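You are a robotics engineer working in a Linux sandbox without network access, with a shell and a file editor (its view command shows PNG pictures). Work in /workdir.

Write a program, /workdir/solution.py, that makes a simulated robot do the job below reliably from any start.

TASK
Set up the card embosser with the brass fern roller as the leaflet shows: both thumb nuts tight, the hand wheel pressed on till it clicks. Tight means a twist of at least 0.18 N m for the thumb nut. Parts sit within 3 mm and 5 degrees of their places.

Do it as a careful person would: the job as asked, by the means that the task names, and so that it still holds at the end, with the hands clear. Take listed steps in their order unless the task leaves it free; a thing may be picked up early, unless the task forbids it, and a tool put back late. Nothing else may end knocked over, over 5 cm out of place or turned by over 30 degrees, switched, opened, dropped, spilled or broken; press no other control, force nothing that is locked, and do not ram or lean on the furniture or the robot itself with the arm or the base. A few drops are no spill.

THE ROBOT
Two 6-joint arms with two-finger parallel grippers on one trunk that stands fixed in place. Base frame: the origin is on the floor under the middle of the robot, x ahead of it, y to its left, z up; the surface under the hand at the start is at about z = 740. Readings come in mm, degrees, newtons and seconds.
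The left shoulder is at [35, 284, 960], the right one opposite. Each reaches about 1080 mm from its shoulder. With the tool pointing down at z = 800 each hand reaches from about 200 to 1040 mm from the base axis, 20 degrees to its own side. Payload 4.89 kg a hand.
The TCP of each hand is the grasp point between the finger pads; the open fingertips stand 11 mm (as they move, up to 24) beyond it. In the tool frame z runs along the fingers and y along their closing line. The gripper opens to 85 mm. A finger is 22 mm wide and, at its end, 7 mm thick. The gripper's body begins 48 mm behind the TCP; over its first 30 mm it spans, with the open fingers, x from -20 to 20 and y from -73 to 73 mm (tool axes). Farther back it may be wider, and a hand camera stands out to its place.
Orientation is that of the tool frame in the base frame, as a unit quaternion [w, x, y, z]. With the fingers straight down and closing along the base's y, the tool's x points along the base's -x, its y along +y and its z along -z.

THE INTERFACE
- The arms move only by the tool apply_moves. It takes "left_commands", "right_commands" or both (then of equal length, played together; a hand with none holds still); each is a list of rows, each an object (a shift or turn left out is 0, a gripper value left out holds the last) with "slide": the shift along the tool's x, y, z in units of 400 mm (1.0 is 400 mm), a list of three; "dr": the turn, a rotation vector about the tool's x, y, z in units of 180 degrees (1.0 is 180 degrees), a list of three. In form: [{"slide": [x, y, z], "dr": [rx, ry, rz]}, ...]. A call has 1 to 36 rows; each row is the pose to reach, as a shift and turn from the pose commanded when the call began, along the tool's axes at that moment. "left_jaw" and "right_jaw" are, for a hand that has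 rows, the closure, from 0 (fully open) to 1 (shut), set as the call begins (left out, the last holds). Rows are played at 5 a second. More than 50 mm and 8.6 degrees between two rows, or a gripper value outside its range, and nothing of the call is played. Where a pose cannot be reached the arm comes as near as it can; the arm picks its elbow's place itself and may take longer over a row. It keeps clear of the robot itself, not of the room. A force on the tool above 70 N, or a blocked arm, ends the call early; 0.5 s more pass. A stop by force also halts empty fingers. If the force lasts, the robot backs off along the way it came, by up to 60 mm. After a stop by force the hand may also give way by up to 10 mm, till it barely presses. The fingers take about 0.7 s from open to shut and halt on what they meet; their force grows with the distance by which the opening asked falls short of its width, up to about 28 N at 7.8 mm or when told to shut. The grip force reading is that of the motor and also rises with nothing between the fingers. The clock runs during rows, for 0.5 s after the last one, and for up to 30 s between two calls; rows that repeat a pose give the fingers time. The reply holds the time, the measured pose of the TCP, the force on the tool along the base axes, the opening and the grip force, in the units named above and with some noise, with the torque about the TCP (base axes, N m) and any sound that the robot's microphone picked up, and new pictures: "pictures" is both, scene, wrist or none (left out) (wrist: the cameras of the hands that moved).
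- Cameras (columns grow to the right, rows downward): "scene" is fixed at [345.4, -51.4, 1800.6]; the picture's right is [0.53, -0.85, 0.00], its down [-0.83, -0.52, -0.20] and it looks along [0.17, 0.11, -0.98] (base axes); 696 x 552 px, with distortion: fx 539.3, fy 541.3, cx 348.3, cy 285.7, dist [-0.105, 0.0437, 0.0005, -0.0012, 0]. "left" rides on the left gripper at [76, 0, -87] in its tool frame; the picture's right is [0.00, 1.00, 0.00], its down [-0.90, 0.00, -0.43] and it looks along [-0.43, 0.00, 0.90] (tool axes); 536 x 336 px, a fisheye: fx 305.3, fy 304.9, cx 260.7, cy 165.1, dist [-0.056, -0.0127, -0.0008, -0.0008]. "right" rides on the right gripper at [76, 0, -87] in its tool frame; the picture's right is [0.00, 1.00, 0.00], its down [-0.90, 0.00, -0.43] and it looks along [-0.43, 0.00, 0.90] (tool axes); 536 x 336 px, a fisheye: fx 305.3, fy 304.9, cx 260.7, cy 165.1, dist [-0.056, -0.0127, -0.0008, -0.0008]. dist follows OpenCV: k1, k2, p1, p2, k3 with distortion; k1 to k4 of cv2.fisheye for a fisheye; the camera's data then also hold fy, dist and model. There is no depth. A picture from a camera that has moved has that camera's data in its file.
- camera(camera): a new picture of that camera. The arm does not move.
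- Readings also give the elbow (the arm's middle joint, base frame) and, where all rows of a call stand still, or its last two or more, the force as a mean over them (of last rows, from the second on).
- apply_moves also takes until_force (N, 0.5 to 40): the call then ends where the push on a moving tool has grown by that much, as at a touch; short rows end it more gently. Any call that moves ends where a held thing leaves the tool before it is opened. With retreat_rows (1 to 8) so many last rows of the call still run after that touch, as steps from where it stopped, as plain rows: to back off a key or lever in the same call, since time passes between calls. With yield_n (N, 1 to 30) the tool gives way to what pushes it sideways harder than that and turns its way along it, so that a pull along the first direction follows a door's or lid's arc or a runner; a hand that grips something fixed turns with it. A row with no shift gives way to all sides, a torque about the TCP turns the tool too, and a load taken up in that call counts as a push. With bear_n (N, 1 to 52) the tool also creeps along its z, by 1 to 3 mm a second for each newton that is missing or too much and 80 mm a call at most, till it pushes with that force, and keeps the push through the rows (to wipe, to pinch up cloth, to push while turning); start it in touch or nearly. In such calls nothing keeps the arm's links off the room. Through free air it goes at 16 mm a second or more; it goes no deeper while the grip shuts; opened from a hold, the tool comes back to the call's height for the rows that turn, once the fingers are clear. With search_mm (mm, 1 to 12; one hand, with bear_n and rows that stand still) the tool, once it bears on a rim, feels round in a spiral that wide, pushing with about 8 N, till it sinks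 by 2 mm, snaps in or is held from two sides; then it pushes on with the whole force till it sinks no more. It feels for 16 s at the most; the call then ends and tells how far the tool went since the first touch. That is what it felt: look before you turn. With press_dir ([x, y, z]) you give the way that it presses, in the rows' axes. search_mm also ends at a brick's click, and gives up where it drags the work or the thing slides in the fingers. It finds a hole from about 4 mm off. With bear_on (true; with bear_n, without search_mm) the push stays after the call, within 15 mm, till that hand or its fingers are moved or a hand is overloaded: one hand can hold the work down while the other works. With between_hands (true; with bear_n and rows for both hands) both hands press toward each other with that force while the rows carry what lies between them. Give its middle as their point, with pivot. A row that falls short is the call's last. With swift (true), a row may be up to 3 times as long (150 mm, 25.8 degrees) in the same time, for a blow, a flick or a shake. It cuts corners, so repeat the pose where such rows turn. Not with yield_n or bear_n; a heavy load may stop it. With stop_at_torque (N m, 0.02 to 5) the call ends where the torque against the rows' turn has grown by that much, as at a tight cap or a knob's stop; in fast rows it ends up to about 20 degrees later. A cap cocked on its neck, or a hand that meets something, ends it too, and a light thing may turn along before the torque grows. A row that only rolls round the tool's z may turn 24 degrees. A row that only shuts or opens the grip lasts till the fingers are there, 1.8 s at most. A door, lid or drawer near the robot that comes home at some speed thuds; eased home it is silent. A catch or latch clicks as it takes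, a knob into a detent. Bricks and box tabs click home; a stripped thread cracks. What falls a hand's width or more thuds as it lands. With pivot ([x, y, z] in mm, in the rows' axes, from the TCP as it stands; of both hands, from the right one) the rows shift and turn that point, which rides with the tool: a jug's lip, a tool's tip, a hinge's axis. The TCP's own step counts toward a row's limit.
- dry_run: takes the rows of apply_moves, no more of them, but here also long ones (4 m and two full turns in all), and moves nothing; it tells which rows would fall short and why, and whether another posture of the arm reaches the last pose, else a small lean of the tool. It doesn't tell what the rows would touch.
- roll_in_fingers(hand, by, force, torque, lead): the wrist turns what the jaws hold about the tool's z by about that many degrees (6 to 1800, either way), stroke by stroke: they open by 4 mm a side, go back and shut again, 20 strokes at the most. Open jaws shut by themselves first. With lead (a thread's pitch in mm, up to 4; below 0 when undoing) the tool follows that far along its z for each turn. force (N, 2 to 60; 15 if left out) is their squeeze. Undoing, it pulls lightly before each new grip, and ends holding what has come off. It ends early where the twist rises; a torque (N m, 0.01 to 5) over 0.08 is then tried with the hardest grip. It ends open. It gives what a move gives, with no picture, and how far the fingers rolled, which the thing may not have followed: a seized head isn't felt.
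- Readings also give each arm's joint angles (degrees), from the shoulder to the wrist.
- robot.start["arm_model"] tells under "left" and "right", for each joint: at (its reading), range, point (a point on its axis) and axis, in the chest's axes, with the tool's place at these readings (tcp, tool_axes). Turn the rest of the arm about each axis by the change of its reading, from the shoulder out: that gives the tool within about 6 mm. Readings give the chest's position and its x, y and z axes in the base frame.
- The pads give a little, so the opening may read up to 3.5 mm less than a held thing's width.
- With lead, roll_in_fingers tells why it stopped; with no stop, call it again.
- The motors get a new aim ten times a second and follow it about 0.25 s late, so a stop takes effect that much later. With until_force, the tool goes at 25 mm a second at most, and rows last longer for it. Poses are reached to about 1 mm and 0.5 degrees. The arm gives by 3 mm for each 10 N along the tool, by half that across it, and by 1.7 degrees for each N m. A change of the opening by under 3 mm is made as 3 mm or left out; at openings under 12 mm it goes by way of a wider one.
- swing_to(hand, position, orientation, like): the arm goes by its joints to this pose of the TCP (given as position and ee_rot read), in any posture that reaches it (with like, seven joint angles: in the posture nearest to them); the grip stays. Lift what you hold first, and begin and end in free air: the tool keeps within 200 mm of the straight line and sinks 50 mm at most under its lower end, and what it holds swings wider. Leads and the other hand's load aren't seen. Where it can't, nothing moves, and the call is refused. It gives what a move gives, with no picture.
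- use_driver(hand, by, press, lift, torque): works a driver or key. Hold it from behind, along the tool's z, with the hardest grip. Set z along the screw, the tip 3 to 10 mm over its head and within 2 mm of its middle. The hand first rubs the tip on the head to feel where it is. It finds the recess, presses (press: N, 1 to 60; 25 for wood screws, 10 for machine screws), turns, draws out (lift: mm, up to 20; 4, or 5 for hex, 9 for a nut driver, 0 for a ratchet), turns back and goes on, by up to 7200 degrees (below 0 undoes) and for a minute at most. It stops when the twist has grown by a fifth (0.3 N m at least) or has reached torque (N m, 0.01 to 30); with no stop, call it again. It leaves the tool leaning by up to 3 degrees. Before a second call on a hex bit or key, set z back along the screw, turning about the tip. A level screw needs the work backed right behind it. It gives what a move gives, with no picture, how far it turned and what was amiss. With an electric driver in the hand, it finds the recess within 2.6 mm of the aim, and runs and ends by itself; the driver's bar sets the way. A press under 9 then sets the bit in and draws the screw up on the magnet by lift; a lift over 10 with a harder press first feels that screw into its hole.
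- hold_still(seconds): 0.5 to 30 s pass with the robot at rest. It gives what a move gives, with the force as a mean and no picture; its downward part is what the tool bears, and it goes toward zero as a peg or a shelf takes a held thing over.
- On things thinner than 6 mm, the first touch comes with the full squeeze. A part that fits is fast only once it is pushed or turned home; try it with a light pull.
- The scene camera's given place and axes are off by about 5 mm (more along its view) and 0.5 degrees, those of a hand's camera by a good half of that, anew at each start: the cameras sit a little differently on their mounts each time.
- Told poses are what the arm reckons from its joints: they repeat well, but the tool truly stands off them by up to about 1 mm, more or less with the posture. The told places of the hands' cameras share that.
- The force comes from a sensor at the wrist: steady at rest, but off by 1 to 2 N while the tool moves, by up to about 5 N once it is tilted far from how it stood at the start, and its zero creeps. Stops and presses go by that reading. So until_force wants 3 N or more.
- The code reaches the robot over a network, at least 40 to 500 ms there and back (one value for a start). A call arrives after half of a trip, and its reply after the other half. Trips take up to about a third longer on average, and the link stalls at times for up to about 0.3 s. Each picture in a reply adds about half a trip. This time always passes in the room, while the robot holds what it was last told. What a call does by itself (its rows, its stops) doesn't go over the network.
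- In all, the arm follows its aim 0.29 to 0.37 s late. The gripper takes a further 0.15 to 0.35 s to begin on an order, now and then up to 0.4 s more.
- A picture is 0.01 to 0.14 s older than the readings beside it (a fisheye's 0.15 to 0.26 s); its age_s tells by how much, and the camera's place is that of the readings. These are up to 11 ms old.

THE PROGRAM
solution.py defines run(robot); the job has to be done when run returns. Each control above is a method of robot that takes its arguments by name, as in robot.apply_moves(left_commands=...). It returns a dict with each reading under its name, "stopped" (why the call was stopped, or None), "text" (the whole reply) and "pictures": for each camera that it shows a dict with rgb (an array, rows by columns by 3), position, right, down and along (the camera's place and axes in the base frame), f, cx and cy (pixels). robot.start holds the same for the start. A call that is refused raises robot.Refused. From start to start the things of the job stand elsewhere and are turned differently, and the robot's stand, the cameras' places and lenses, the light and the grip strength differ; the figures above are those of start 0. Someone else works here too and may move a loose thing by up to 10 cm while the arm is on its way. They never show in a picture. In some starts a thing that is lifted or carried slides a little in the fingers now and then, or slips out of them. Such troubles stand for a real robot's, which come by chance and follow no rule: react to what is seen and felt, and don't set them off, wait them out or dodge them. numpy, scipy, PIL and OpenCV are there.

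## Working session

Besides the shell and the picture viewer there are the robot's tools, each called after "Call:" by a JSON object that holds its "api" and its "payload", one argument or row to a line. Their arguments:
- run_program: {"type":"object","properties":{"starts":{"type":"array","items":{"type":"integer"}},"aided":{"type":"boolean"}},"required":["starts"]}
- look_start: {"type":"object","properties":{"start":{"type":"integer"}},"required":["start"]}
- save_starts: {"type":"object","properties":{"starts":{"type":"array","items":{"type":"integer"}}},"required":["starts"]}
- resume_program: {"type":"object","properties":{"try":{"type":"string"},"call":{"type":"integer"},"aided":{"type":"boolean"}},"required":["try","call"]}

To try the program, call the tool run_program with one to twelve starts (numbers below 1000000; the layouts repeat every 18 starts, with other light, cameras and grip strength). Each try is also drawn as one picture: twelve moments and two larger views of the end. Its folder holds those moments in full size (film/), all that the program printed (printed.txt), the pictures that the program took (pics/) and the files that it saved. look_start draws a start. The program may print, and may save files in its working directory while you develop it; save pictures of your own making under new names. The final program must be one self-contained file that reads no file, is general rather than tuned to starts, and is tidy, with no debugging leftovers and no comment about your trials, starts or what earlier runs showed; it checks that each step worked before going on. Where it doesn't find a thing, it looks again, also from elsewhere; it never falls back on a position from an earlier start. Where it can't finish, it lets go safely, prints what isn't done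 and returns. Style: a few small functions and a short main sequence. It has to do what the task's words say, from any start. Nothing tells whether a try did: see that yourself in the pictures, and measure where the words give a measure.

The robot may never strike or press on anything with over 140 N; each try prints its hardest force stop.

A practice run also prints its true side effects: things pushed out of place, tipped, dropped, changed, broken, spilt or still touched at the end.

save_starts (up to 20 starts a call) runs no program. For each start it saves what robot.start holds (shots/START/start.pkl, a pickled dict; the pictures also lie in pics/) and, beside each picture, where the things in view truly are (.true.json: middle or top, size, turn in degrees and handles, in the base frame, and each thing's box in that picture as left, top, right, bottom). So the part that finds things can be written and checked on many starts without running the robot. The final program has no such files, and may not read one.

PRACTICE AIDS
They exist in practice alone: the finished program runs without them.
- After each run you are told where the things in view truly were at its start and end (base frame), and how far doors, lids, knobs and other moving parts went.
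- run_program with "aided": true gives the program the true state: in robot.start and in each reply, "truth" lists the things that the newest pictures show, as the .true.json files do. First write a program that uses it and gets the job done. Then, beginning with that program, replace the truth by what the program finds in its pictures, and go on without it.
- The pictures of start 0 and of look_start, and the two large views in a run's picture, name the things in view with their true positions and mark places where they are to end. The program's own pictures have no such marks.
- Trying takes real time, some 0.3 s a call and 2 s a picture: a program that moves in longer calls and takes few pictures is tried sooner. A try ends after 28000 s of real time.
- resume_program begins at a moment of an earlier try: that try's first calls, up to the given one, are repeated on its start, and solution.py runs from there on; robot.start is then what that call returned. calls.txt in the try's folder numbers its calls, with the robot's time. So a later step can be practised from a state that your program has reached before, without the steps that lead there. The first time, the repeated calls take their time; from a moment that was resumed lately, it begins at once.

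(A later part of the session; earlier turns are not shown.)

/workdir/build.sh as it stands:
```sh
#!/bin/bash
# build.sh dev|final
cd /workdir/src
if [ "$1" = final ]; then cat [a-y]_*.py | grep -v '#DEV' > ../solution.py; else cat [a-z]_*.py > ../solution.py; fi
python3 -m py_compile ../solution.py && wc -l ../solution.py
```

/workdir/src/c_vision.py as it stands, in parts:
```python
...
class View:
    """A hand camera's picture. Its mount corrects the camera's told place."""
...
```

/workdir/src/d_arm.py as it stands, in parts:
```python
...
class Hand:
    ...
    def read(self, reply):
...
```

```bash
cd /workdir; cat src/c_vision.py src/d_arm.py
```

```text
# ---------------------------------------------------------------- seeing

class View:
    """A hand camera's picture. Its mount corrects the camera's told place."""

    def __init__(self, picture, mount):
        self.lens, self.mount = picture, mount
        self.image = cv2.GaussianBlur(picture['rgb'].astype(np.float32), (0, 0), 0.6)
        axes = Rotation.from_matrix(np.array([picture[k] for k in ('right', 'down', 'along')]).T)
        self.told = pose(picture['position'], axes.as_rotvec(degrees=True))

    @property
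    def at(self):
        return self.told @ self.mount

    def pixels(self, points):
        """Where points, given in the camera's axes, show in the picture."""
        lens, r = self.lens, np.hypot(points[:, 0], points[:, 1]) + 1e-9
        angle = np.minimum(np.arctan2(r, points[:, 2]), 1.4)
        scale = angle * np.polyval([*lens['dist'][::-1], 1], angle ** 2) / r
        return (lens['cx'], lens['cy']) + points[:, :2] * scale[:, None] * (lens['f'], lens['fy'])

    def on_level(self, pixel, height):
        """The point at this height that a pixel shows."""
        lens = self.lens
        K = np.array([[lens['f'], 0, lens['cx']], [0, lens['fy'], lens['cy']], [0, 0, 1]])
        flat = cv2.fisheye.undistortPoints(np.array([[pixel]], float), K, np.array(lens['dist'], float))[0, 0]
        ray = self.at[:3, :3] @ (*flat, 1)
        return self.at[:3, 3] + ray * (height - self.at[2, 3]) / min(ray[2], -1e-3)

    def inside(self, pixels):
        return ((pixels > 3) & (pixels < np.array(self.image.shape[1::-1]) - 4)).all(1)


def likeness(rgb, paint):
    """From 0 to 1: how much the colours look like this paint rather than like the bench's wood."""
    log = np.log(rgb + 6)
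    red, blue, light = log[..., 0] - log[..., 1], log[..., 2] - log[..., 1], log.mean(-1)
    grey = np.minimum((blue - red + 0.45) / 0.25, (red + 0.3) / 0.15)
    green = np.minimum((-red - 0.1) / 0.25, (0.15 - blue) / 0.1)
    return np.clip({
        'red': (red - 0.5) / 0.35,
        'yellow': (-blue - red - 0.3) / 0.5,
        'brass': (-blue - red - 0.26) / 0.2,
        'steel': grey,
        'bolt': grey,
        'black': np.minimum(grey, (4.75 - light) / 0.4),
        'dark': (4.8 - light) / 1.0,
        'pure green': green,
        'green': np.maximum(green, np.minimum((0.2 - red) / 0.12, (4.7 - light) / 0.4)),
    }[paint], 0, 1)


def outline(solids, eye, blockers):
    """Points on the visible outline of each painted solid, with the way along it and the way inward."""
    for solid in solids:
        facing = solid.edge_faces[..., :3] @ eye + solid.edge_faces[..., 3] > 0
        ends = solid.points[solid.edges[facing[:, 0] != facing[:, 1]]]
        if solid.paint is None or not len(ends):
            continue
        counts = np.maximum(1, (norm(ends[:, 1] - ends[:, 0], axis=1) / 2).astype(int))
        share = np.concatenate([(np.arange(n) + 0.5) / n for n in counts])[:, None]
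        first, last = np.repeat(ends, counts, axis=0).transpose(1, 0, 2)
        points = first + share * (last - first)
        shows = np.ones(len(points), bool)
        for other in solids:
            if other is not solid:
                shows &= other.crossing(eye, points, 0.4) > (1e9 if other.paint == solid.paint else 1)
        for other in blockers:
            shows &= other.crossing(eye, points, 1.0) > 1
        if shows.any():
            yield solid.paint, points[shows], (last - first)[shows], (solid.points.mean(0) - points)[shows]


def edges_near(view, solids, T, reach, blockers):
    """For the model at T in the camera's axes: outline points, the picture's edge near each, its normal,
    and how many outline points lie in the picture."""
    steps = np.arange(-reach - 2, reach + 2.1, 0.5)
    found, total = [(np.zeros((0, 3)), np.zeros((0, 2)), np.zeros((0, 2)))], 0
    for paint, points, along, inward in outline(solids, inv(T)[:3, 3], blockers):
        here, ahead, within = (view.pixels(carry(T, points + 0.01 * way)) for way in (0, along, inward))
        normal = (ahead - here)[:, ::-1] * (1, -1)
        normal *= (np.sign(((here - within) * normal).sum(1)) / (norm(normal, axis=1) + 1e-12))[:, None]
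        line = (here[:, None] + steps[:, None] * normal[:, None]).astype(np.float32)
        colours = cv2.remap(view.image, line, None, cv2.INTER_LINEAR, borderMode=cv2.BORDER_REPLICATE)
        like = likeness(colours, paint)
        leaves = np.clip(like[:, :-8] - like[:, 8:], 0, 1)
        slope = norm(colours[:, 5:-3] - colours[:, 3:-5], axis=2)
        before, peak, after = slope[:, :-2], slope[:, 1:-1], slope[:, 2:]
        merit = peak * leaves[:, 1:-1] * ((peak >= before) & (peak >= after) & (peak > 5) & (leaves[:, 1:-1] > 0.25))
        best = np.arange(len(points)), merit.argmax(1)
        bend = np.minimum(before[best] - 2 * peak[best] + after[best], -1e-6)
        offset = steps[best[1] + 5] + 0.25 * np.clip((before[best] - after[best]) / bend, -1, 1)
        good = (merit[best] > 0) & view.inside(here)
        found.append((points[good], (here + offset[:, None] * normal)[good], normal[good]))
        total += view.inside(here).sum()
    return (*(np.concatenate(column) for column in zip(*found)), total)


def fit(views, solids, T, spread, reaches=(6, 3, 2), blockers=(), mount_spread=(0,) * 6):
    """Moves the model from T till its outline lies on the pictures' edges. The spreads say how far each
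    shift and turn, of the model and of the camera's mount, is expected to be off. Gives the pose and the
    share of the outline that was matched."""
    scale = np.array([*spread, *mount_spread], float)
    free = np.flatnonzero(scale)
    blockers = placed(blockers, inv(T))

    def unpack(x):
        change = np.zeros(12)
        change[free] = x * scale[free]
        return T @ pose(change[:3], change[3:6]), pose(change[6:9], change[9:])

    def misses(x):
        model, mount = unpack(x)
        return np.concatenate([((view.pixels(carry(inv(view.at @ mount) @ model, points)) - edge) * normal).sum(1)
                               for view, (points, edge, normal, _) in zip(views, matches)])

    x = np.zeros(len(free))
    for reach in reaches:
        model, mount = unpack(x)
        matches = [edges_near(view, solids, inv(view.at @ mount) @ model, reach, blockers) for view in views]
        for tolerance in reach * np.array([1, 0.5, 0.3, 0.2, 0.2]):
            miss = misses(x)
            slopes = np.array([(misses(x + 1e-3 * unit) - miss) / 1e-3 for unit in np.eye(len(x))])
            weight = 400 * len(views) / max(len(miss), 40) / (1 + (miss / tolerance) ** 2)
            x -= np.linalg.solve(slopes * weight @ slopes.T + np.eye(len(x)), slopes * weight @ miss + x)
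    score = (abs(misses(x)) < 1).sum() / max(sum(match[3] for match in matches), 20)
    model, mount = unpack(x)
    if any(mount_spread):
        views[0].mount[:] = views[0].mount @ mount
    return model, score


def blobs(view, paint):
    """The convex outlines of the picture's patches of this paint."""
    mask = (likeness(view.image, paint) > 0.5).astype(np.uint8)
    if paint == 'brass':
        mask = cv2.morphologyEx(mask, cv2.MORPH_CLOSE, np.ones((7, 7), np.uint8))
    mask = cv2.morphologyEx(mask, cv2.MORPH_OPEN, np.ones((3, 3), np.uint8))
    contours = cv2.findContours(mask, cv2.RETR_EXTERNAL, cv2.CHAIN_APPROX_NONE)[0]
    return [cv2.convexHull(c).astype(np.float32) for c in contours if cv2.contourArea(c) > 30]


def middle(polygon):
    m = cv2.moments(polygon)
    return np.array([m['m10'], m['m01']]) / max(m['m00'], 1e-9)


def lay_on(view, blob, corners, T):
    """Shifts a body level from T so that it shows over the blob. Gives its pose and the overlap."""
    height = carry(T, corners)[:, 2].mean()
    goal = view.on_level(middle(blob), height)
    T = pose((*(goal - T[:3, 3])[:2], 0)) @ T
    for again in (True, False):
        shape = cv2.convexHull(view.pixels(carry(inv(view.at) @ T, corners)).astype(np.float32))
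        if again:
            T = pose(goal - view.on_level(middle(shape), height)) @ T
    both = cv2.intersectConvexConvex(shape, blob)[0]
    return T, both / max(cv2.contourArea(shape) + cv2.contourArea(blob) - both, 1)


def guesses(view, blob, solids, poses, count=3):
    """The likeliest of these poses for the body that a blob shows, with their overlaps."""
    corners = np.vstack([solid.points for solid in solids])
    if lay_on(view, blob, corners, poses[0])[1] < 0.2:
        return []
    return sorted((lay_on(view, blob, corners, T) for T in poses), key=lambda guess: -guess[1])[:count]


ON_TABLE = (10, 10, 0.7, 0, 0, 10)


def spot(view, on_bench):
    """The loose parts that a picture shows: for each patch of paint the kind and pose that fit it best."""
    parts = []
    for kind in KINDS:
        body = [solid for solid in kind.solids if solid.paint == kind.paint]
        poses = [pose((0, 0, TABLE + kind.rest), (0, 0, yaw)) for yaw in kind.yaws]
        for blob in blobs(view, kind.paint):
            if on_bench(view, view.on_level(middle(blob), TABLE + 15)):
                for T, overlap in guesses(view, blob, body, poses, 6):
                    if overlap > 0.55:
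                        T, score = fit([view], kind.solids, T, ON_TABLE, (4, 2))
                        parts.append(Part(kind, T, score * overlap))
    return distinct([part for part in parts if part.score > 0.3])


def distinct(parts):
    """Of parts that are said to lie in one place, the best seen one."""
    kept = []
    for part in sorted(parts, key=lambda part: -part.score):
        if all(norm((part.at - other.at)[:2, 3]) > 22 for other in kept):
            kept.append(part)
    return kept


# ---------------------------------------------------------------- the arms

REACH = 810         # upper arm and forearm, a little short of straight
CAMERA = pose((76, 0, -87), (0, -25.5, 0))
BALL = np.array([p / norm(p) for p in box(*[(-1, 0, 1)] * 3) if p.any()])


@lru_cache
def hand_skin(width):
    """Points all over the gripper at this opening, in the tool's axes."""
    tip, half = fingertip(width), width / 2
    boxes = [((-20, 20), (-60 - half / 3, 60 + half / 3), (-96, -50)), ((-56, -30), (-19, 19), (-123, -85)),
             ((62, 97), (-14, 14), (-118, -85))]
    for s in SIDES:
        boxes += [((-11, 11), (s * half, s * (half + 7.5)), (tip - 38, tip)),
                  ((-9, 9), (s * (half + 7), s * (half + 14)), (tip - 40, tip - 6)),
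                  ((-17, 17), (s * half, s * (half + 32)), (tip - 70, tip - 43))]
    return np.vstack([skin(*b) for b in boxes] + [drum('z', 38, range(-200, -100, 12), sides=16)])


def aimed(place, yaw=0, lean=0):
    """A tool pose that points down, turned by yaw and then leaning ahead."""
    return pose(place) @ about('z', yaw) @ about('y', -lean) @ DOWN


def tilt_and_yaw(T):
    """The tool's orientation as a tilt (a level rotation vector) after a yaw."""
    axis = np.cross((0, 0, -1), T[:3, 2])
    tilt = axis / (norm(axis) + 1e-12) * np.degrees(np.arccos(np.clip(-T[2, 2], -1, 1)))
    return np.r_[tilt, turn_of(pose(turn=-tilt) @ T @ DOWN)[2]]


def line(A, B, step=40):
    """Poses from A to B that are one row apart. The wrist unwinds rather than pass through its limit."""
    a, b = (np.r_[T[:3, 3], tilt_and_yaw(T)] for T in (A, B))
    count = int(max(norm((b - a)[:3]) / step, (norm((b - a)[3:6]) + abs(b - a)[6]) / 7.5)) + 1
    return [pose(x[:3], x[3:6]) @ about('z', x[6]) @ DOWN for x in np.linspace(a, b, count + 1)[1:]]


class Hand:
    def __init__(self, robot, name):
        self.robot, self.name, self.side = robot, name, 1 if name == 'left' else -1
        self.base = np.add(robot.start['chest position'], robot.start['arm_model'][name]['point'][0])
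        self.home = aimed((440, self.side * 470, 1060))
        self.mount = np.eye(4)      # the camera's true place in its told axes
        self.frame = None           # the embosser's frame as this hand reckons it
        self.load = self.hold = None
        self.read(robot.start)

    def read(self, reply):
        w, *xyz = reply[self.name + '_ee_rot']
        self.at = pose(reply[self.name + '_position'], Rotation.from_quat([*xyz, w]).as_rotvec(degrees=True))
        self.width = reply[self.name + '_gripper_width']
        self.force = np.array(reply[self.name + '_force'])
        self.torque = np.array(reply[self.name + '_ft_torque'])
        self.reply = reply
        return reply

    def wrist(self, T):
        """The wrist's three joints at a tool pose, outermost first, and the way the arm heads."""
        outer = T[:3, 3] - 242 * T[:3, 2]
        x, y = (outer - self.base)[:2]
        heading = np.arctan2(y, x) + self.side * np.arcsin(min(134 / np.hypot(x, y), 1))
        across = np.array([-np.sin(heading), np.cos(heading), 0])
        ahead = np.cross(T[:3, 2], across)
        second = outer - 100 * ahead / norm(ahead)
        return np.array([outer, second, second + self.side * 134 * across]), np.degrees(heading)

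    def stretch(self, T):
        """How far the arm has to stretch for a tool pose; infinite if the wrist can't turn that far."""
        joints, heading = self.wrist(T)
        yaw = tilt_and_yaw(T)[3]
        return norm(joints[2] - self.base) if abs(yaw - heading) < 160 and abs(yaw) < 165 else np.inf

    def room(self, T, width, obstacles, load=np.zeros((0, 3))):
        """How much room the hand, its wrist and its load have at a tool pose."""
        joints = (self.wrist(T)[0][:, None] + 64 * BALL).reshape(-1, 3)
        points = np.vstack([carry(T, hand_skin(round(width))), joints])
        above = points[:, 2].min() - TABLE + 4
        return min(clearance(np.vstack([points, carry(T, load)]), obstacles), above)

    def play(self, poses, width=None, **options):
        """Moves through the poses, and stops early where the robot does."""
        if width is not None:
            options[self.name + '_jaw'] = float(np.clip((84.8 - width) / 84.8, 0, 1))
        for first in range(0, len(poses), 36):
            steps = [inv(self.at) @ T for T in poses[first:first + 36]]
            rows = [{'slide': list(T[:3, 3] / 400), 'dr': list(turn_of(T) / 180)} for T in steps]
            if self.read(self.robot.apply_moves(**{self.name + '_commands': rows}, **options))['stopped']:
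                log('   stopped:', self.reply['stopped'][:150])  #DEV
                break
        return self.reply

    def go(self, goal, step=40, **options):
        return self.play(line(self.at, goal, step) + [goal], **options)

    def set_fingers(self, width):
        self.play([self.at] * 5, width)

    def look(self):
        reply = self.read(self.robot.camera(camera=self.name))
        return View(reply['pictures'][self.name], self.mount)

    def drawn_in(self, T):
        """The pose, moved toward the shoulder as far as is needed to reach it with ease."""
        inward = np.r_[(self.base - T[:3, 3])[:2], 0]
        for _ in range(40):
            if not REACH - 15 < self.stretch(T) < np.inf:
                break
            T = pose(10 * inward / norm(inward)) @ T
        return T

    def route(self, goal, width, obstacles):
        """The lowest way to the goal that keeps clear of the obstacles."""
        load = carry(self.hold, self.load.kind.skin) if self.load else np.zeros((0, 3))
        needed = min(15, *(self.room(T, width, obstacles, load) - 1 for T in (self.at, goal)))
        for lift, pull in [(None, 0)] + sorted(product((0, 40, 80, 140, 220), (0, 60, 140, 240)), key=sum):
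            stops = [self.at, goal]
            if lift is not None:
                level = max(self.at[2, 3], goal[2, 3]) + lift
                stops[1:1] = [self.drawn_in(pose((-pull, 0, level - T[2, 3])) @ T) for T in stops]
            legs = [(A, B) for A, B in zip(stops, stops[1:]) if not np.allclose(A, B)]
            if all(self.stretch(T) < REACH + 4 and self.room(T, width, obstacles, load) >= needed
                   for A, B in legs for T in line(A, B, 15)):
                return [T for A, B in legs for T in line(A, B)] + [goal]
        raise Trouble(f'the {self.name} hand has no clear way')
```

```bash
cd /workdir; cat src/e_job.py src/z_dev.py
```

```text
# ---------------------------------------------------------------- what lies where

class Bench:
    """What is known of the things on the bench."""

    def __init__(self, robot):
        self.hands = [Hand(robot, 'left'), Hand(robot, 'right')]
        self.frame = self.leaflet = None
        self.fixed = []         # solids that stay where they are: wall, leaflet, cradle, chock
        self.loose = []
        self.fitted = []

    def built(self):
        return placed(FRAME, self.frame) + [s for part in self.fitted for s in placed(part.kind.solids, part.at)]

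    def obstacles(self, but=None):
        loose = [s for part in self.loose if part is not but for s in placed(part.kind.solids, part.at)]
        return self.fixed + loose + (self.built() if self.frame is not None else [])

    def shows_bench(self, view, point):
        """Whether the sight line to a point ends on the bench's top rather than on something else."""
        place = carry(inv(self.frame), point)[:2]
        covers = placed(LEAFLET, self.leaflet) + [s for part in self.fitted for s in placed(part.kind.solids, part.at)]
        return ((place > BENCH[0]).all() and (place < BENCH[1]).all()
                and all(solid.crossing(view.at[:3, 3], point[None], 3)[0] > 1 for solid in covers))

    def travel(self, hand, goal, width=None):
        """Moves a hand through free air, with the other one out of the way."""
        other = self.hands[self.hands[0] is hand]
        if apart(other.at, other.home) > 30 and goal is not hand.home:
            self.travel(other, other.home)
        route = hand.route(goal, max(hand.width, width or 0), self.obstacles(hand.load))
        hand.play(route + [goal], width)
        if apart(hand.at, goal) > 8:
            raise Trouble(f'the {hand.name} hand was stopped on its way')

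    def viewpoints(self, hand, target, ways):
        """Of the ways (yaw, lean, distance) to look at a point, the tool poses that are free and in reach."""
        obstacles = self.obstacles()
        for yaw, lean, distance in ways:
            camera = backed(aimed(target, yaw, lean) @ pose(turn=turn_of(CAMERA)), distance)
            T = camera @ inv(CAMERA)
            if hand.stretch(T) < REACH - 10 and hand.room(T, 85, obstacles) > 15:
                yield T


def find_frame(bench):
    """Finds the frame, and gives the picture from above that shows it."""
    hand = bench.hands[1]
    for x, y in ((600, 0), (640, -150), (520, 100)):
        bench.travel(hand, aimed((x, y, 1110), lean=-12), 85)
        view = hand.look()
        starts = [T for blob in blobs(view, 'pure green') for T, overlap in
                  guesses(view, blob, FRAME, [pose((0, 0, TABLE), (0, 0, yaw)) for yaw in range(-30, 31, 10)])
                  if overlap > 0.45]
        fits = [fit([view], FRAME, T, (20, 20, 3, 0, 0, 10), (12, 8, 4, 2)) for T in starts]
        frame, score = max(fits, key=lambda f: f[1], default=(None, 0))
        log('frame', score, frame)  #DEV
        if score > 0.45:
            bench.frame = frame
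            bench.fixed = [WALL.at(frame)]
            return
    raise Trouble('the frame is not to be seen')


def find_leaflet(bench):
    """Finds the leaflet that stands behind the frame, so as to keep clear of it."""
    hand = bench.hands[1]
    for y in (0, -100, 100):
        bench.travel(hand, hand.drawn_in(aimed(carry(bench.frame, (-170, y, 340)))), 85)
        view = hand.look()
        starts = [bench.frame @ pose((x, side, 0)) for x in (85, 115) for side in range(-120, 121, 30)]
        blockers = bench.built() + finger_solids(hand)
        fits = [fit([view], LEAFLET, T, (20, 20, 0, 0, 0, 4), (14, 6, 3), blockers) for T in starts]
        leaflet, score = max(fits, key=lambda f: f[1])
        log('leaflet', score, leaflet, sorted(round(f[1], 2) for f in fits))  #DEV
        if score > 0.45:
            bench.leaflet = leaflet
            bench.fixed += placed(LEAFLET_BULK, leaflet)
            return
    raise Trouble('the leaflet is not to be seen')


def finger_solids(hand):
    tip, half = fingertip(hand.width), hand.width / 2
    return [Solid(box((-w, w), (s * half, s * (half + thick)), z)).at(hand.at) for s in SIDES
            for w, thick, z in ((11, 12, (tip - 40, tip)), (18, 32, (tip - 80, tip - 38)))]


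def calibrate(bench, hand):
    """Looks at the empty frame from several sides to learn its place and how the camera is mounted."""
    views = []
    for yaw, leans, distances in ((-60, (10, 25, 40), (270, 330)), (0, (-15, 0, 15), (300, 350)), (0, (30, 40), (230, 270)),
                                  (50, (0, 15, 30), (220, 260)), (90, (10, 25), (230, 290))):
        ways = product([-hand.side * yaw], leans, distances)
        for T in islice(bench.viewpoints(hand, carry(bench.frame, (0, 0, 70)), ways), 1):
            bench.travel(hand, T, 85)
            views.append(hand.look())
    hand.frame, score = fit(views, FRAME, bench.frame, (5, 5, 2, 0, 0, 2), (10, 6, 3, 2, 2),
                            mount_spread=(2, 2, 4, 0.3, 0.3, 0.3))
    log('calibrated', hand.name, len(views), score, hand.frame, hand.mount)  #DEV
    if score < 0.5:
        raise Trouble(f"the {hand.name} camera's pictures of the frame don't agree")
    bench.frame = hand.frame


LOOKOUTS = ((0, -150, 230, 0), (1, -130, -260, 0), (1, -170, 0, 0), (1, 40, -400, 45), (0, 40, 400, -45),
            (1, -40, -120, 70), (0, -40, 120, -70))


def survey(bench):
    """Looks over the bench, from more places till all parts that are still to be fitted have been seen."""
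    wanted = Counter(kind for kind, _ in STEPS[len(bench.fitted):])
    seen = []
    for count, (which, x, y, yaw) in enumerate(LOOKOUTS):
        hand = bench.hands[which]
        bench.travel(hand, hand.drawn_in(aimed(carry(bench.frame, (x, y, 320)), yaw)), 85)
        seen = distinct(seen + spot(hand.look(), bench.shows_bench))
        bench.loose = [part for kind, number in wanted.items() for part in [p for p in seen if p.kind is kind][:number]]
        log('survey', [(p.kind.name, round(p.score, 2), p.at) for p in seen])  #DEV
        if count >= 1 and len(bench.loose) == wanted.total() and min(part.score for part in bench.loose) > 0.45:
            return


# ---------------------------------------------------------------- picking up

def opening(grip):
    return min(grip.width + 16, 85)


def can_take(hand, tool, grip, obstacles):
    """Whether the hand gets to this tool pose with open fingers, and up from it."""
    poses = [tool, backed(tool, 25), backed(tool, 60), raised(tool, 30)]
    return (all(hand.stretch(T) < REACH for T in poses)
            and all(hand.room(T, opening(grip), obstacles) > 4 for T in poses))


def way_in(kind, seat, distance):
    """Where a part is this far short of its seat: the wheel comes from the side, the others from above."""
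    return seat @ pose((0, -distance, 0) if kind is WHEEL else (0, 0, distance))


def entry(kind, seat, frame):
    """How far short of its seat a part is just clear of what it goes onto or into."""
    return {NUT: 6, BRIDGE: 14, WHEEL: 16}.get(kind, 114 + 10 * (kind is not BLOCK) - (seat[2, 3] - frame[2, 3]))


def seating(bench, hand, kind, grip, seat, obstacles):
    """The turn in its seat with which the hand best fits a part that it holds so, and that turn's cost."""
    best = (np.inf, None)
    for turn in kind.turns:
        goal = bench.frame @ seat @ turn
        poses = [way_in(kind, goal, d) @ grip.tool for d in (0, entry(kind, goal, bench.frame) + 12)]
        stretch, (*tilt, yaw) = max(hand.stretch(T) for T in poses), tilt_and_yaw(poses[0])
        cost = max(stretch - 770, 0) + norm(tilt) / 2 + abs(yaw) / 10
        if stretch < REACH and cost < best[0] and all(hand.room(T, grip.width + 8, obstacles) > 1.5 for T in poses):
            best = (cost, turn)
    return best


def plan_fitting(bench, part, seat, obstacles):
    """The best hand, grip and turn to take a part straight to its seat, or None."""
    plans = []
    for hand, grip in product(bench.hands, part.kind.grips):
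        tool = part.at @ grip.tool
        if grip.final and can_take(hand, tool, grip, obstacles):
            cost, turn = seating(bench, hand, part.kind, grip, seat, obstacles)
            cost += grip.cost + max(hand.stretch(tool) - 780, 0) / 2 - hand.room(tool, opening(grip), obstacles)
            plans.append((cost, hand, grip, turn))
    cost, *plan = min(plans, key=lambda plan: plan[0], default=(np.inf,))
    return plan if cost < np.inf else None


def plan_moving(bench, part, seat):
    """A hand and grip to move a part, and a free place on the bench from where it can be fitted."""
    obstacles = bench.obstacles(part)
    later = obstacles + [ASSEMBLED.at(bench.frame)] * (part.kind is NUT)
    takes = [(grip.cost + max(hand.stretch(part.at @ grip.tool) - 780, 0)
              - hand.room(part.at @ grip.tool, opening(grip), obstacles), hand, grip)
             for hand, grip in product(bench.hands, part.kind.grips) if can_take(hand, part.at @ grip.tool, grip, obstacles)]
    height = 26 if part.kind is WHEEL else 0
    places = [bench.frame @ pose((x, y, height), (0, 0, yaw)) for x, y, yaw in
              product((-130, -95, -50, 0), range(-300, 301, 50), (0, -45, 45, 90))]
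    free = [clearance(carry(T, part.kind.skin), later, 70) for T in places]
    places = [T for gap, T in sorted(zip(free, places), key=lambda p: -p[0] + abs(p[1][1, 3] - part.at[1, 3]) / 20) if gap > 25]
    for _, hand, grip in sorted(takes, key=lambda take: take[0])[:12]:
        for place in places:
            if can_take(hand, place @ grip.tool, grip, obstacles) and plan_fitting(bench, Part(part.kind, place), seat, obstacles):
                return hand, grip, place
    raise Trouble(f'no hand can take the {part.kind.name}')


def inspect(bench, part):
    """Looks at a part from near by and notes how it lies. False if it is gone."""
    heading = turn_of(part.at)[2]
    yaws = [heading + side * turn for turn in (55, 35, 90, 125) for side in SIDES] if part.kind is WHEEL else (0, 40, -40, 80, -80)
    covers = placed(LEAFLET, bench.leaflet) + bench.built()
    hands = sorted(bench.hands, key=lambda hand: norm(hand.base - part.at[:3, 3]))
    for hand in hands:
        for T in bench.viewpoints(hand, part.at[:3, 3], ((yaw, lean, 240) for lean in (0, 15, 30, -15) for yaw in yaws)):
            eye, corners = (T @ CAMERA)[:3, 3], carry(part.at, part.kind.skin)
            if np.mean([np.min([solid.crossing(eye, corners) for solid in covers], axis=0) > 1]) > 0.8:
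                bench.travel(hand, T, 85)
                return recognise(bench, hand.look(), part)
    return True


def recognise(bench, view, part):
    """Updates a part from a picture that should show it. False if it doesn't."""
    others = [p for p in bench.loose if p is not part]
    seen = [p for p in spot(view, bench.shows_bench) if p.kind is part.kind
            and all(apart(p.at, other.at) > 22 for other in others)]
    log('recognise', part.kind.name, part.at, [(round(p.score, 2), p.at) for p in seen])  #DEV
    if seen:
        part.at = min(seen, key=lambda p: apart(p.at, part.at)).at
    return bool(seen)


def take(bench, hand, part, grip):
    """Grips a part and lifts it. False if it doesn't lie as was thought."""
    bench.travel(hand, backed(part.at @ grip.tool, 45), opening(grip))
    view = hand.look()
    spread = (4, 4, 0.7, 0, 0, 0 if part.kind is NUT else 4)
    at, score = fit([view], part.kind.solids, part.at, spread, (8, 4, 2), finger_solids(hand) + bench.built())
    log('take', hand.name, part.kind.name, score, part.at, at, 'grip', grip.tool)  #DEV
    if score < 0.5 or apart(at, part.at) > 6:
        return False
    part.at, tool = at, at @ grip.tool
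    hand.go(backed(tool, 22))
    hand.go(tool, step=8, until_force=10)
    log('  at grasp', inv(tool) @ hand.at, hand.force)  #DEV
    hand.set_fingers(0)
    log('  gripped', hand.width, hand.reply[hand.name + '_grasp_force'], hand.force)  #DEV
    if abs(hand.width - grip.width + 1) > 3:
        hand.set_fingers(opening(grip))
        hand.go(backed(tool, 60))
        return False
    hand.load, hand.hold = part, inv(hand.at) @ part.at
    hand.hold[1, 3] = inv(grip.tool)[1, 3]
    hand.go(raised(hand.at, 30), step=10)
    return True


def check_hold(hand, view):
    """Measures how the part sits in the fingers."""
    solids = placed(hand.load.kind.solids, hand.hold)
    T, score = fit([view], solids, hand.at, (2, 0.5, 2, 0.3, 2, 0.3), (8, 4, 2), finger_solids(hand))
    log('  hold', score, inv(hand.at) @ T)  #DEV
    hand.hold = inv(hand.at) @ T @ hand.hold


def let_go(hand, width):
    hand.load.at = hand.at @ hand.hold
    hand.load = None
    hand.set_fingers(width)


def move_part(bench, hand, part, grip, place):
    bench.travel(hand, raised(place, 25) @ inv(hand.hold))
    check_hold(hand, hand.look())
    hand.go(raised(place, -3) @ inv(hand.hold), step=5, until_force=4)
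    log('  set down', inv(place) @ hand.at @ hand.hold, hand.force)  #DEV
    let_go(hand, opening(grip))
    hand.go(backed(hand.at, 50), step=15)


def fetch(bench, kind, seat):
    """Picks up a part of this kind in a grip with which it can be fitted. Gives the hand and the seat's turn."""
    for _ in range(8):
        parts = [part for part in bench.loose if part.kind is kind]
        if not parts:
            survey(bench)
            continue
        part = min(parts, key=lambda p: (plan_fitting(bench, p, seat, bench.obstacles(p)) is None, apart(p.at, bench.frame @ seat)))
        if not inspect(bench, part):
            survey(bench)
        elif plan := plan_fitting(bench, part, seat, bench.obstacles(part)):
            hand, grip, turn = plan
            if take(bench, hand, part, grip):
                return hand, grip, turn
        else:
            hand, grip, place = plan_moving(bench, part, seat)
            if take(bench, hand, part, grip):
                move_part(bench, hand, part, grip, place)
    raise Trouble(f'the {kind.name} could not be picked up')


# ---------------------------------------------------------------- fitting

def line_up(bench, hand, seat):
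    """Brings the held part just short of its seat. Gives the seat as it is seen from there."""
    kind = hand.load.kind
    check_hold(hand, hand.look())
    distance = entry(kind, hand.frame @ seat, hand.frame)
    bench.travel(hand, way_in(kind, hand.frame @ seat, distance + 12) @ inv(hand.hold))
    view = hand.look()
    check_hold(hand, view)
    blockers = finger_solids(hand) + placed(kind.solids, hand.at @ hand.hold) + bench.built()[len(FRAME):]
    frame, score = fit([view], FRAME, hand.frame, (0.5, 0.5, 0.5, 0, 0, 0.1), (3, 2), blockers)
    log('  frame here', score, inv(hand.frame) @ frame)  #DEV
    hand.go(way_in(kind, frame @ seat, distance + 3) @ inv(hand.hold))
    log('  lined up', inv(frame @ seat) @ hand.at @ hand.hold, hand.force)  #DEV
    return frame @ seat


def fit_part(bench, kind, seat):
    hand, grip, turn = fetch(bench, kind, seat)
    part = hand.load
    goal = line_up(bench, hand, seat @ turn)
    hand.go(way_in(kind, goal, -3) @ inv(hand.hold), step=5, until_force=8)
    log('  in', inv(goal) @ hand.at @ hand.hold, hand.force)  #DEV
    if kind is NUT:
        for _ in range(3):
            reply = hand.read(hand.robot.roll_in_fingers(hand=hand.name, by=1800, lead=1.0, torque=0.28))
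            log(reply['text'], inv(goal) @ hand.at @ hand.hold)  #DEV
            break
    if kind is WHEEL:
        reply = hand.go(way_in(kind, goal, -12) @ inv(hand.hold), step=2, until_force=25)
        log(reply['text'], inv(goal) @ hand.at @ hand.hold)  #DEV
    let_go(hand, grip.width + 10)
    bench.loose.remove(part)
    part.at = goal
    bench.fitted.append(part)
    hand.go(backed(hand.at, 60) if kind is WHEEL else raised(hand.at, entry(kind, goal, hand.frame) + 30), step=15)
    view = hand.look()
    at, score = fit([view], kind.solids, goal, (2, 2, 2, 2, 2, 2), (6, 3, 2), finger_solids(hand) + bench.built()[:-len(kind.solids)])
    log('  seated', score, inv(goal) @ at)  #DEV


def run(robot):
    bench = Bench(robot)
    try:
        find_frame(bench)
        find_leaflet(bench)
        for hand in bench.hands[::-1]:
            calibrate(bench, hand)
        survey(bench)
        for part in bench.loose:
            if part.kind in (FERN, WHEEL):
                bench.fixed += placed(CRADLE if part.kind is FERN else CHOCK, part.at)
        for kind, seat in STEPS:
            fit_part(bench, kind, seat)
    except Trouble as trouble:
        print('Not done:', trouble)
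    for hand in bench.hands:
        bench.travel(hand, hand.home)


def _fmt(a):
    if isinstance(a, np.ndarray) and a.shape == (4, 4):
        return '<' + ' '.join(f'{v:.1f}' for v in a[:3, 3]) + ' | ' + ' '.join(f'{v:.1f}' for v in turn_of(a)) + '>'
    if isinstance(a, np.ndarray):
        return '[' + ' '.join(f'{v:.2f}' for v in a.ravel()) + ']'
    if isinstance(a, (list, tuple)):
        return '(' + ', '.join(_fmt(v) for v in a) + ')'
    if isinstance(a, (float, np.floating)):
        return f'{a:.2f}'
    return str(a)


def log(*args):
    print(*[_fmt(a) for a in args])
```

Call:
{"api": "run_program", "payload": {
  "starts": [0]
}}

```text
start 0: the program crashed; ended at 5 s after 3 calls; force stops 0; side effects: none; picture: runs/006_start0/film.png
truly, at the start (base frame, mm): rubber roller middle [578.0, 313.0, 772.0], turned 31.0 degrees; fern roller middle [635.0, 357.0, 772.0], turned 31.0 degrees; pressure block middle [580.0, -271.0, 752.0], turned -101.0 degrees; pressure block middle [823.0, -256.0, 752.0], turned 67.0 degrees; bridge plate middle [568.0, 70.0, 755.0], turned 99.0 degrees; thumb nut middle [667.0, -181.0, 747.0], turned 134.0 degrees; thumb nut middle [562.0, -161.0, 747.0], turned 81.0 degrees; hand wheel middle [833.0, -182.0, 772.0], turned -142.0 degrees; roller cradle middle [636.0, 357.0, 757.0], turned -59.0 degrees; ribbed roller middle [697.0, 394.0, 772.0], turned 31.0 degrees; embosser leaflet middle [873.0, 87.0, 873.0], turned -90.0 degrees
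truly, at the end (base frame, mm): rubber roller middle [578.0, 313.0, 772.0], turned 31.0 degrees; fern roller middle [635.0, 357.0, 772.0], turned 31.0 degrees; pressure block middle [580.0, -271.0, 752.0], turned -101.0 degrees; pressure block middle [823.0, -256.0, 752.0], turned 67.0 degrees; bridge plate middle [568.0, 70.0, 755.0], turned 99.0 degrees; thumb nut middle [667.0, -181.0, 747.0], turned 134.0 degrees; thumb nut middle [562.0, -161.0, 747.0], turned 81.0 degrees; hand wheel middle [833.0, -182.0, 772.0], turned -142.0 degrees; roller cradle middle [636.0, 357.0, 757.0], turned -59.0 degrees; gift tray middle [555.0, 670.0, 760.0], turned -90.0 degrees; ribbed roller middle [697.0, 394.0, 772.0], turned 31.0 degrees; embosser leaflet middle [873.0, 87.0, 873.0], turned -90.0 degrees
Traceback (most recent call last):
  File "solution.py", line 887, in run
    find_frame(bench)
    ~~~~~~~~~~^^^^^^^
  File "solution.py", line 606, in find_frame
    view = hand.look()
  File "solution.py", line 527, in look
    reply = self.read(self.robot.camera(camera=self.name))
  File "solution.py", line 477, in read
    w, *xyz = reply[self.name + '_ee_rot']
              ~~~~~^^^^^^^^^^^^^^^^^^^^^^^
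KeyError: 'right_ee_rot'
```

```bash
cd /workdir; cat dev/base.py; cat runs/006_start0/calls.txt; cat runs/005_start7/printed.txt | head -50; ls runs/006_start0 runs/006_start0/pics
```

```text
import numpy as np, cv2
from scipy.spatial.transform import Rotation as Rot

def rot(axis, deg):
    return Rot.from_rotvec(np.radians(deg)*np.array(axis,float)/np.linalg.norm(axis)).as_matrix()
DOWN=np.diag([-1.,1,-1])
def down(yaw=0,pitch=0):
    return rot([0,0,1],yaw)@rot([0,1,0],-pitch)@DOWN
def quat2R(q): return Rot.from_quat([q[1],q[2],q[3],q[0]]).as_matrix()
CAM=np.array([76.,0,-87]); 
class Hand:
    def __init__(s,robot,side):
        s.r=robot; s.side=side; s.take(robot.start)
    def take(s,rep):
        s.rep=rep
        s.p=np.array(rep[s.side+'_position']); s.R=quat2R(rep[s.side+'_ee_rot'])
        return rep
    def rows(s,p,R,step=40,turn=7):
        d=s.R.T@(np.array(p,float)-s.p); rv=np.degrees(Rot.from_matrix(s.R.T@R).as_rotvec())
        n=int(max(1,np.ceil(np.linalg.norm(d)/step),np.ceil(np.linalg.norm(rv)/turn)))
        return [{'slide':list(d*k/n/400),'dr':list(rv*k/n/180)} for k in range(1,n+1)]
    def go(s,p,R=None,jaw=None,step=40,turn=7,hold=1,**kw):
        R=s.R if R is None else R
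        rows=s.rows(p,R,step,turn)
        rows=rows+[rows[-1]]*hold
        assert len(rows)<=36,len(rows)
        if jaw is not None: kw[s.side+'_jaw']=jaw
        rep=s.take(s.r.apply_moves(**{s.side+'_commands':rows},**kw))
        if rep['stopped']: print('STOP',rep['stopped'])
        return rep
    def cam_at(s,c,R,**kw):
        return s.go(np.array(c,float)-R@CAM,R,**kw)
    def look(s,target,R,dist,**kw):
        along=R@np.array([-.43,0,.903])
        return s.cam_at(np.array(target,float)-dist*along,R,pictures='wrist',hold=2,**kw)
1 2.8 s apply_moves
2 5.1 s apply_moves
3 5.3 s camera
STOP stopped in row 12 (right hand): the force on the tool changed by as much as was asked; the commanded pose now lies on the row's line, as far along as the tool got
[ 974.  -330.2  900.3] [0.0, -0.1, 0.8] [1000.53720559 -330.16886332  897.60449449]
runs/006_start0:
calls.txt
film
film.png
pics
printed.txt
solution.py

runs/006_start0/pics:
000_left.json
000_left.png
000_right.json
000_right.png
000_scene.json
000_scene.png
004_right.json
004_right.png
```

```bash
cd /workdir; python3 - <<'E'
import re
p='src/d_arm.py'; s=open(p).read()
s=s.replace("""        reply = self.read(self.robot.camera(camera=self.name))
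        return View(reply['pictures'][self.name], self.mount)""","""        return View(self.robot.camera(camera=self.name)['pictures'][self.name], self.mount)""")
open(p,'w').write(s)
E
./build.sh dev; cat runs/006_start0/pics/004_right.json
```

```text
915 ../solution.py
{"position": [543.5, 0.1, 1211.6], "right": [-0.0002, 1.0, 0.0027], "down": [0.9718, -0.0005, 0.2359], "along": [0.2359, 0.0026, -0.9718], "f": 305.3, "cx": 260.7, "cy": 165.1, "fy": 304.9, "dist": [-0.056, -0.0127, -0.0008, -0.0008], "model": "fisheye", "age_s": 0.194}
```

Call:
{"api": "run_program", "payload": {
  "starts": [0]
}}

```text
start 0: the program ran to its end; ended at 176 s after 82 calls; force stops 0; side effects: none; picture: runs/007_start0/film.png
truly, at the start (base frame, mm): rubber roller middle [578.0, 313.0, 772.0], turned 31.0 degrees; fern roller middle [635.0, 357.0, 772.0], turned 31.0 degrees; pressure block middle [580.0, -271.0, 752.0], turned -101.0 degrees; pressure block middle [823.0, -256.0, 752.0], turned 67.0 degrees; bridge plate middle [568.0, 70.0, 755.0], turned 99.0 degrees; thumb nut middle [667.0, -181.0, 747.0], turned 134.0 degrees; thumb nut middle [562.0, -161.0, 747.0], turned 81.0 degrees; hand wheel middle [833.0, -182.0, 772.0], turned -142.0 degrees; roller cradle middle [636.0, 357.0, 757.0], turned -59.0 degrees; ribbed roller middle [697.0, 394.0, 772.0], turned 31.0 degrees; embosser leaflet middle [873.0, 87.0, 873.0], turned -90.0 degrees
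truly, at the end (base frame, mm): rubber roller middle [685.0, 67.0, 784.0], turned 0.0 degrees; fern roller middle [635.0, 357.0, 772.0], turned 31.0 degrees; pressure block middle [580.0, -271.0, 752.0], turned -101.0 degrees; pressure block middle [823.0, -256.0, 752.0], turned 67.0 degrees; bridge plate middle [568.0, 70.0, 755.0], turned 99.0 degrees; thumb nut middle [667.0, -181.0, 747.0], turned 134.0 degrees; thumb nut middle [562.0, -161.0, 747.0], turned 81.0 degrees; hand wheel middle [833.0, -182.0, 772.0], turned -142.0 degrees; yellow t-shirt middle [583.0, -646.0, 762.0], its own corners (two of the hem, then the upper outer ends) [[564.0, -698.0, 743.0], [582.0, -639.0, 742.0], [650.0, -667.0, 741.0], [471.0, -596.0, 741.0]], the middle of its top edge [591.0, -589.0, 742.0], 22% lying open; roller cradle middle [636.0, 357.0, 757.0], turned -59.0 degrees; gift tray middle [555.0, 670.0, 760.0], turned -90.0 degrees; ribbed roller middle [697.0, 394.0, 772.0], turned 31.0 degrees
.2 | -0.3 0.0 -0.2> [-0.50 0.00 0.30]
  gripped 35.60 28.00 [0.00 0.20 3.40]
  hold 0.71 <-0.3 0.6 -0.4 | -0.0 0.1 -0.0>
  hold 0.64 <0.9 0.2 0.2 | -0.0 0.1 -0.1>
  frame here 0.86 <-0.1 -0.1 0.8 | 0.0 0.0 -0.0>
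  lined up <0.5 0.3 83.2 | -0.2 0.0 0.0> [0.30 -0.10 -2.30]
   stopped: stopped in row 19 (left hand): the force on the tool changed by as much as was asked; the commanded pose now lies on the row's line, as far along as t
  in <0.5 0.0 0.3 | 0.3 0.0 0.0> [0.10 0.20 -1.80]
  seated 0.54 <0.2 -0.0 -0.3 | 0.9 0.2 -0.1>
recognise fern roller <633.7 358.2 772.0 | 0.0 0.0 30.7> ((0.63, <634.0 357.7 773.3 | 0.0 0.0 30.8>))
take left fern roller 0.45 <634.0 357.7 773.3 | 0.0 0.0 30.8> <632.8 359.6 771.9 | 0.0 0.0 30.4> grip <-0.0 -0.0 14.3 | -127.3 127.3 0.0>
recognise fern roller <634.0 357.7 773.3 | 0.0 0.0 30.8> ((0.60, <633.9 357.7 773.3 | 0.0 0.0 31.0>))
take left fern roller 0.45 <633.9 357.7 773.3 | 0.0 0.0 31.0> <632.8 359.5 771.7 | 0.0 0.0 30.4> grip <-0.0 -0.0 14.3 | -127.3 127.3 0.0>
recognise fern roller <633.9 357.7 773.3 | 0.0 0.0 31.0> ((0.63, <634.0 357.7 773.3 | 0.0 0.0 30.9>))
take left fern roller 0.39 <634.0 357.7 773.3 | 0.0 0.0 30.9> <633.0 359.5 771.9 | 0.0 0.0 30.7> grip <-0.0 -0.0 14.3 | -127.3 127.3 0.0>
recognise fern roller <634.0 357.7 773.3 | 0.0 0.0 30.9> ((0.61, <633.9 357.8 773.2 | 0.0 0.0 30.9>))
take left fern roller 0.40 <633.9 357.8 773.2 | 0.0 0.0 30.9> <632.9 358.8 772.2 | 0.0 0.0 30.3> grip <-0.0 -0.0 14.3 | -127.3 127.3 0.0>
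recognise fern roller <633.9 357.8 773.2 | 0.0 0.0 30.9> ((0.60, <633.9 357.5 773.1 | 0.0 0.0 30.9>))
take left fern roller 0.42 <633.9 357.5 773.1 | 0.0 0.0 30.9> <632.6 359.5 771.4 | 0.0 0.0 30.5> grip <-0.0 -0.0 14.3 | -127.3 127.3 0.0>
recognise fern roller <633.9 357.5 773.1 | 0.0 0.0 30.9> ((0.59, <633.8 357.7 773.1 | 0.0 0.0 30.9>))
take left fern roller 0.40 <633.8 357.7 773.1 | 0.0 0.0 30.9> <632.9 359.1 772.2 | 0.0 0.0 30.3> grip <-0.0 -0.0 14.3 | -127.3 127.3 0.0>
recognise fern roller <633.8 357.7 773.1 | 0.0 0.0 30.9> ((0.62, <633.9 357.8 773.1 | 0.0 0.0 30.8>))
take left fern roller 0.41 <633.9 357.8 773.1 | 0.0 0.0 30.8> <633.2 359.1 772.0 | 0.0 0.0 30.5> grip <-0.0 -0.0 14.3 | -127.3 127.3 0.0>
recognise fern roller <633.9 357.8 773.1 | 0.0 0.0 30.8> ((0.62, <634.0 357.7 773.2 | 0.0 0.0 30.9>))
take left fern roller 0.39 <634.0 357.7 773.2 | 0.0 0.0 30.9> <633.0 359.5 771.7 | 0.0 0.0 30.5> grip <-0.0 -0.0 14.3 | -127.3 127.3 0.0>
Not done: the fern roller could not be picked up
```

```bash
cd /workdir; cat runs/007_start0/printed.txt | head -30; cat runs/007_start0/calls.txt | head -60; ls runs/007_start0/pics
```

```text
frame 0.91 <681.1 74.4 743.6 | 0.0 0.0 -0.2>
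leaflet 1.00 <770.3 74.0 743.6 | 0.0 0.0 -0.3> (0.32, 0.34, 0.39, 0.40, 0.41, 0.43, 0.44, 0.45, 0.47, 0.48, 0.50, 0.51, 0.52, 0.52, 0.60, 0.61, 0.81, 1.00)
calibrated right 5 0.81 <684.9 75.3 741.0 | 0.0 0.0 0.0> <0.2 1.2 3.8 | -0.1 0.0 -0.1>
calibrated left 5 0.85 <684.1 75.6 741.3 | 0.0 0.0 -0.0> <0.5 -2.4 -5.6 | 0.1 -0.1 0.0>
survey ((bridge plate, 0.95, <565.8 70.6 740.1 | 0.0 0.0 9.1>), (rubber roller, 0.82, <571.9 321.1 772.4 | 0.0 0.0 30.7>), (hand wheel, 0.82, <829.0 -182.6 772.1 | 0.0 0.0 -13.1>), (fern roller, 0.56, <633.7 358.2 772.0 | 0.0 0.0 30.7>), (pressure block, 0.56, <819.9 -253.7 740.1 | 0.0 0.0 -28.3>))
survey ((bridge plate, 0.95, <565.8 70.6 740.1 | 0.0 0.0 9.1>), (hand wheel, 0.85, <833.5 -182.3 771.4 | 0.0 0.0 38.0>), (rubber roller, 0.82, <571.9 321.1 772.4 | 0.0 0.0 30.7>), (thumb nut, 0.70, <666.2 -180.5 740.0 | 0.0 0.0 -4.7>), (thumb nut, 0.67, <561.4 -160.4 740.0 | 0.0 0.0 0.9>), (pressure block, 0.62, <822.5 -256.0 739.9 | 0.0 0.0 -22.5>), (fern roller, 0.56, <633.7 358.2 772.0 | 0.0 0.0 30.7>), (pressure block, 0.53, <579.6 -270.5 739.8 | 0.0 0.0 -11.3>))
recognise rubber roller <571.9 321.1 772.4 | 0.0 0.0 30.7> ((0.83, <572.6 320.8 773.3 | 0.0 0.0 30.9>))
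take left rubber roller 0.84 <572.6 320.8 773.3 | 0.0 0.0 30.9> <572.5 321.0 773.8 | 0.0 0.0 30.8> grip <-0.0 -0.0 14.3 | -127.3 127.3 0.0>
  at grasp <-0.7 0.4 -0.2 | -0.3 0.0 -0.2> [-0.50 0.00 0.30]
  gripped 35.60 28.00 [0.00 0.20 3.40]
  hold 0.71 <-0.3 0.6 -0.4 | -0.0 0.1 -0.0>
  hold 0.64 <0.9 0.2 0.2 | -0.0 0.1 -0.1>
  frame here 0.86 <-0.1 -0.1 0.8 | 0.0 0.0 -0.0>
  lined up <0.5 0.3 83.2 | -0.2 0.0 0.0> [0.30 -0.10 -2.30]
   stopped: stopped in row 19 (left hand): the force on the tool changed by as much as was asked; the commanded pose now lies on the row's line, as far along as t
  in <0.5 0.0 0.3 | 0.3 0.0 0.0> [0.10 0.20 -1.80]
  seated 0.54 <0.2 -0.0 -0.3 | 0.9 0.2 -0.1>
recognise fern roller <633.7 358.2 772.0 | 0.0 0.0 30.7> ((0.63, <634.0 357.7 773.3 | 0.0 0.0 30.8>))
take left fern roller 0.45 <634.0 357.7 773.3 | 0.0 0.0 30.8> <632.8 359.6 771.9 | 0.0 0.0 30.4> grip <-0.0 -0.0 14.3 | -127.3 127.3 0.0>
recognise fern roller <634.0 357.7 773.3 | 0.0 0.0 30.8> ((0.60, <633.9 357.7 773.3 | 0.0 0.0 31.0>))
take left fern roller 0.45 <633.9 357.7 773.3 | 0.0 0.0 31.0> <632.8 359.5 771.7 | 0.0 0.0 30.4> grip <-0.0 -0.0 14.3 | -127.3 127.3 0.0>
recognise fern roller <633.9 357.7 773.3 | 0.0 0.0 31.0> ((0.63, <634.0 357.7 773.3 | 0.0 0.0 30.9>))
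take left fern roller 0.39 <634.0 357.7 773.3 | 0.0 0.0 30.9> <633.0 359.5 771.9 | 0.0 0.0 30.7> grip <-0.0 -0.0 14.3 | -127.3 127.3 0.0>
recognise fern roller <634.0 357.7 773.3 | 0.0 0.0 30.9> ((0.61, <633.9 357.8 773.2 | 0.0 0.0 30.9>))
take left fern roller 0.40 <633.9 357.8 773.2 | 0.0 0.0 30.9> <632.9 358.8 772.2 | 0.0 0.0 30.3> grip <-0.0 -0.0 14.3 | -127.3 127.3 0.0>
recognise fern roller <633.9 357.8 773.2 | 0.0 0.0 30.9> ((0.60, <633.9 357.5 773.1 | 0.0 0.0 30.9>))
take left fern roller 0.42 <633.9 357.5 773.1 | 0.0 0.0 30.9> <632.6 359.5 771.4 | 0.0 0.0 30.5> grip <-0.0 -0.0 14.3 | -127.3 127.3 0.0>
recognise fern roller <633.9 357.5 773.1 | 0.0 0.0 30.9> ((0.59, <633.8 357.7 773.1 | 0.0 0.0 30.9>))
take left fern roller 0.40 <633.8 357.7 773.1 | 0.0 0.0 30.9> <632.9 359.1 772.2 | 0.0 0.0 30.3> grip <-0.0 -0.0 14.3 | -127.3 127.3 0.0>
recognise fern roller <633.8 357.7 773.1 | 0.0 0.0 30.9> ((0.62, <633.9 357.8 773.1 | 0.0 0.0 30.8>))
1 2.8 s apply_moves
2 5.2 s apply_moves
3 5.3 s camera
4 7.3 s apply_moves
5 7.5 s camera
6 11.0 s apply_moves
7 11.2 s camera
8 14.7 s apply_moves
9 14.8 s camera
10 17.5 s apply_moves
11 17.6 s camera
12 21.1 s apply_moves
13 21.3 s camera
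14 23.9 s apply_moves
15 24.1 s camera
16 28.7 s apply_moves
17 32.5 s apply_moves
18 32.7 s camera
19 36.2 s apply_moves
20 36.3 s camera
21 39.0 s apply_moves
22 39.1 s camera
23 42.6 s apply_moves
24 42.8 s camera
25 45.5 s apply_moves
26 45.6 s camera
27 50.0 s apply_moves
28 50.2 s camera
29 52.7 s apply_moves
30 55.6 s apply_moves
31 55.7 s camera
32 59.2 s apply_moves
33 61.8 s apply_moves
34 62.0 s camera
35 67.1 s apply_moves
36 67.2 s camera
37 68.5 s apply_moves
38 70.4 s apply_moves
39 72.6 s apply_moves
40 74.4 s apply_moves
41 74.6 s camera
42 77.7 s apply_moves
43 77.9 s camera
44 79.2 s apply_moves
45 83.7 s apply_moves
46 85.9 s apply_moves
47 88.5 s apply_moves
48 88.7 s camera
49 92.8 s apply_moves
50 92.9 s camera
51 97.9 s apply_moves
52 98.1 s camera
53 103.0 s apply_moves
54 103.1 s camera
55 108.1 s apply_moves
56 108.3 s camera
57 113.2 s apply_moves
58 113.3 s camera
59 118.4 s apply_moves
60 118.5 s camera
000_left.json
000_left.png
000_right.json
000_right.png
000_scene.json
000_scene.png
004_right.json
004_right.png
006_right.json
006_right.png
009_right.json
009_right.png
011_right.json
011_right.png
014_right.json
014_right.png
016_right.json
016_right.png
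019_right.json
019_right.png
023_left.json
023_left.png
025_left.json
025_left.png
028_left.json
028_left.png
030_left.json
030_left.png
033_left.json
033_left.png
035_left.json
035_left.png
039_right.json
039_right.png
043_left.json
043_left.png
046_left.json
046_left.png
052_left.json
052_left.png
055_left.json
055_left.png
061_left.json
061_left.png
064_left.json
064_left.png
067_left.json
067_left.png
069_left.json
069_left.png
072_left.json
072_left.png
075_left.json
075_left.png
077_left.json
077_left.png
080_left.json
080_left.png
082_left.json
082_left.png
085_left.json
085_left.png
087_left.json
087_left.png
090_left.json
090_left.png
092_left.json
092_left.png
095_left.json
095_left.png
097_left.json
097_left.png
100_left.json
100_left.png
102_left.json
102_left.png
```

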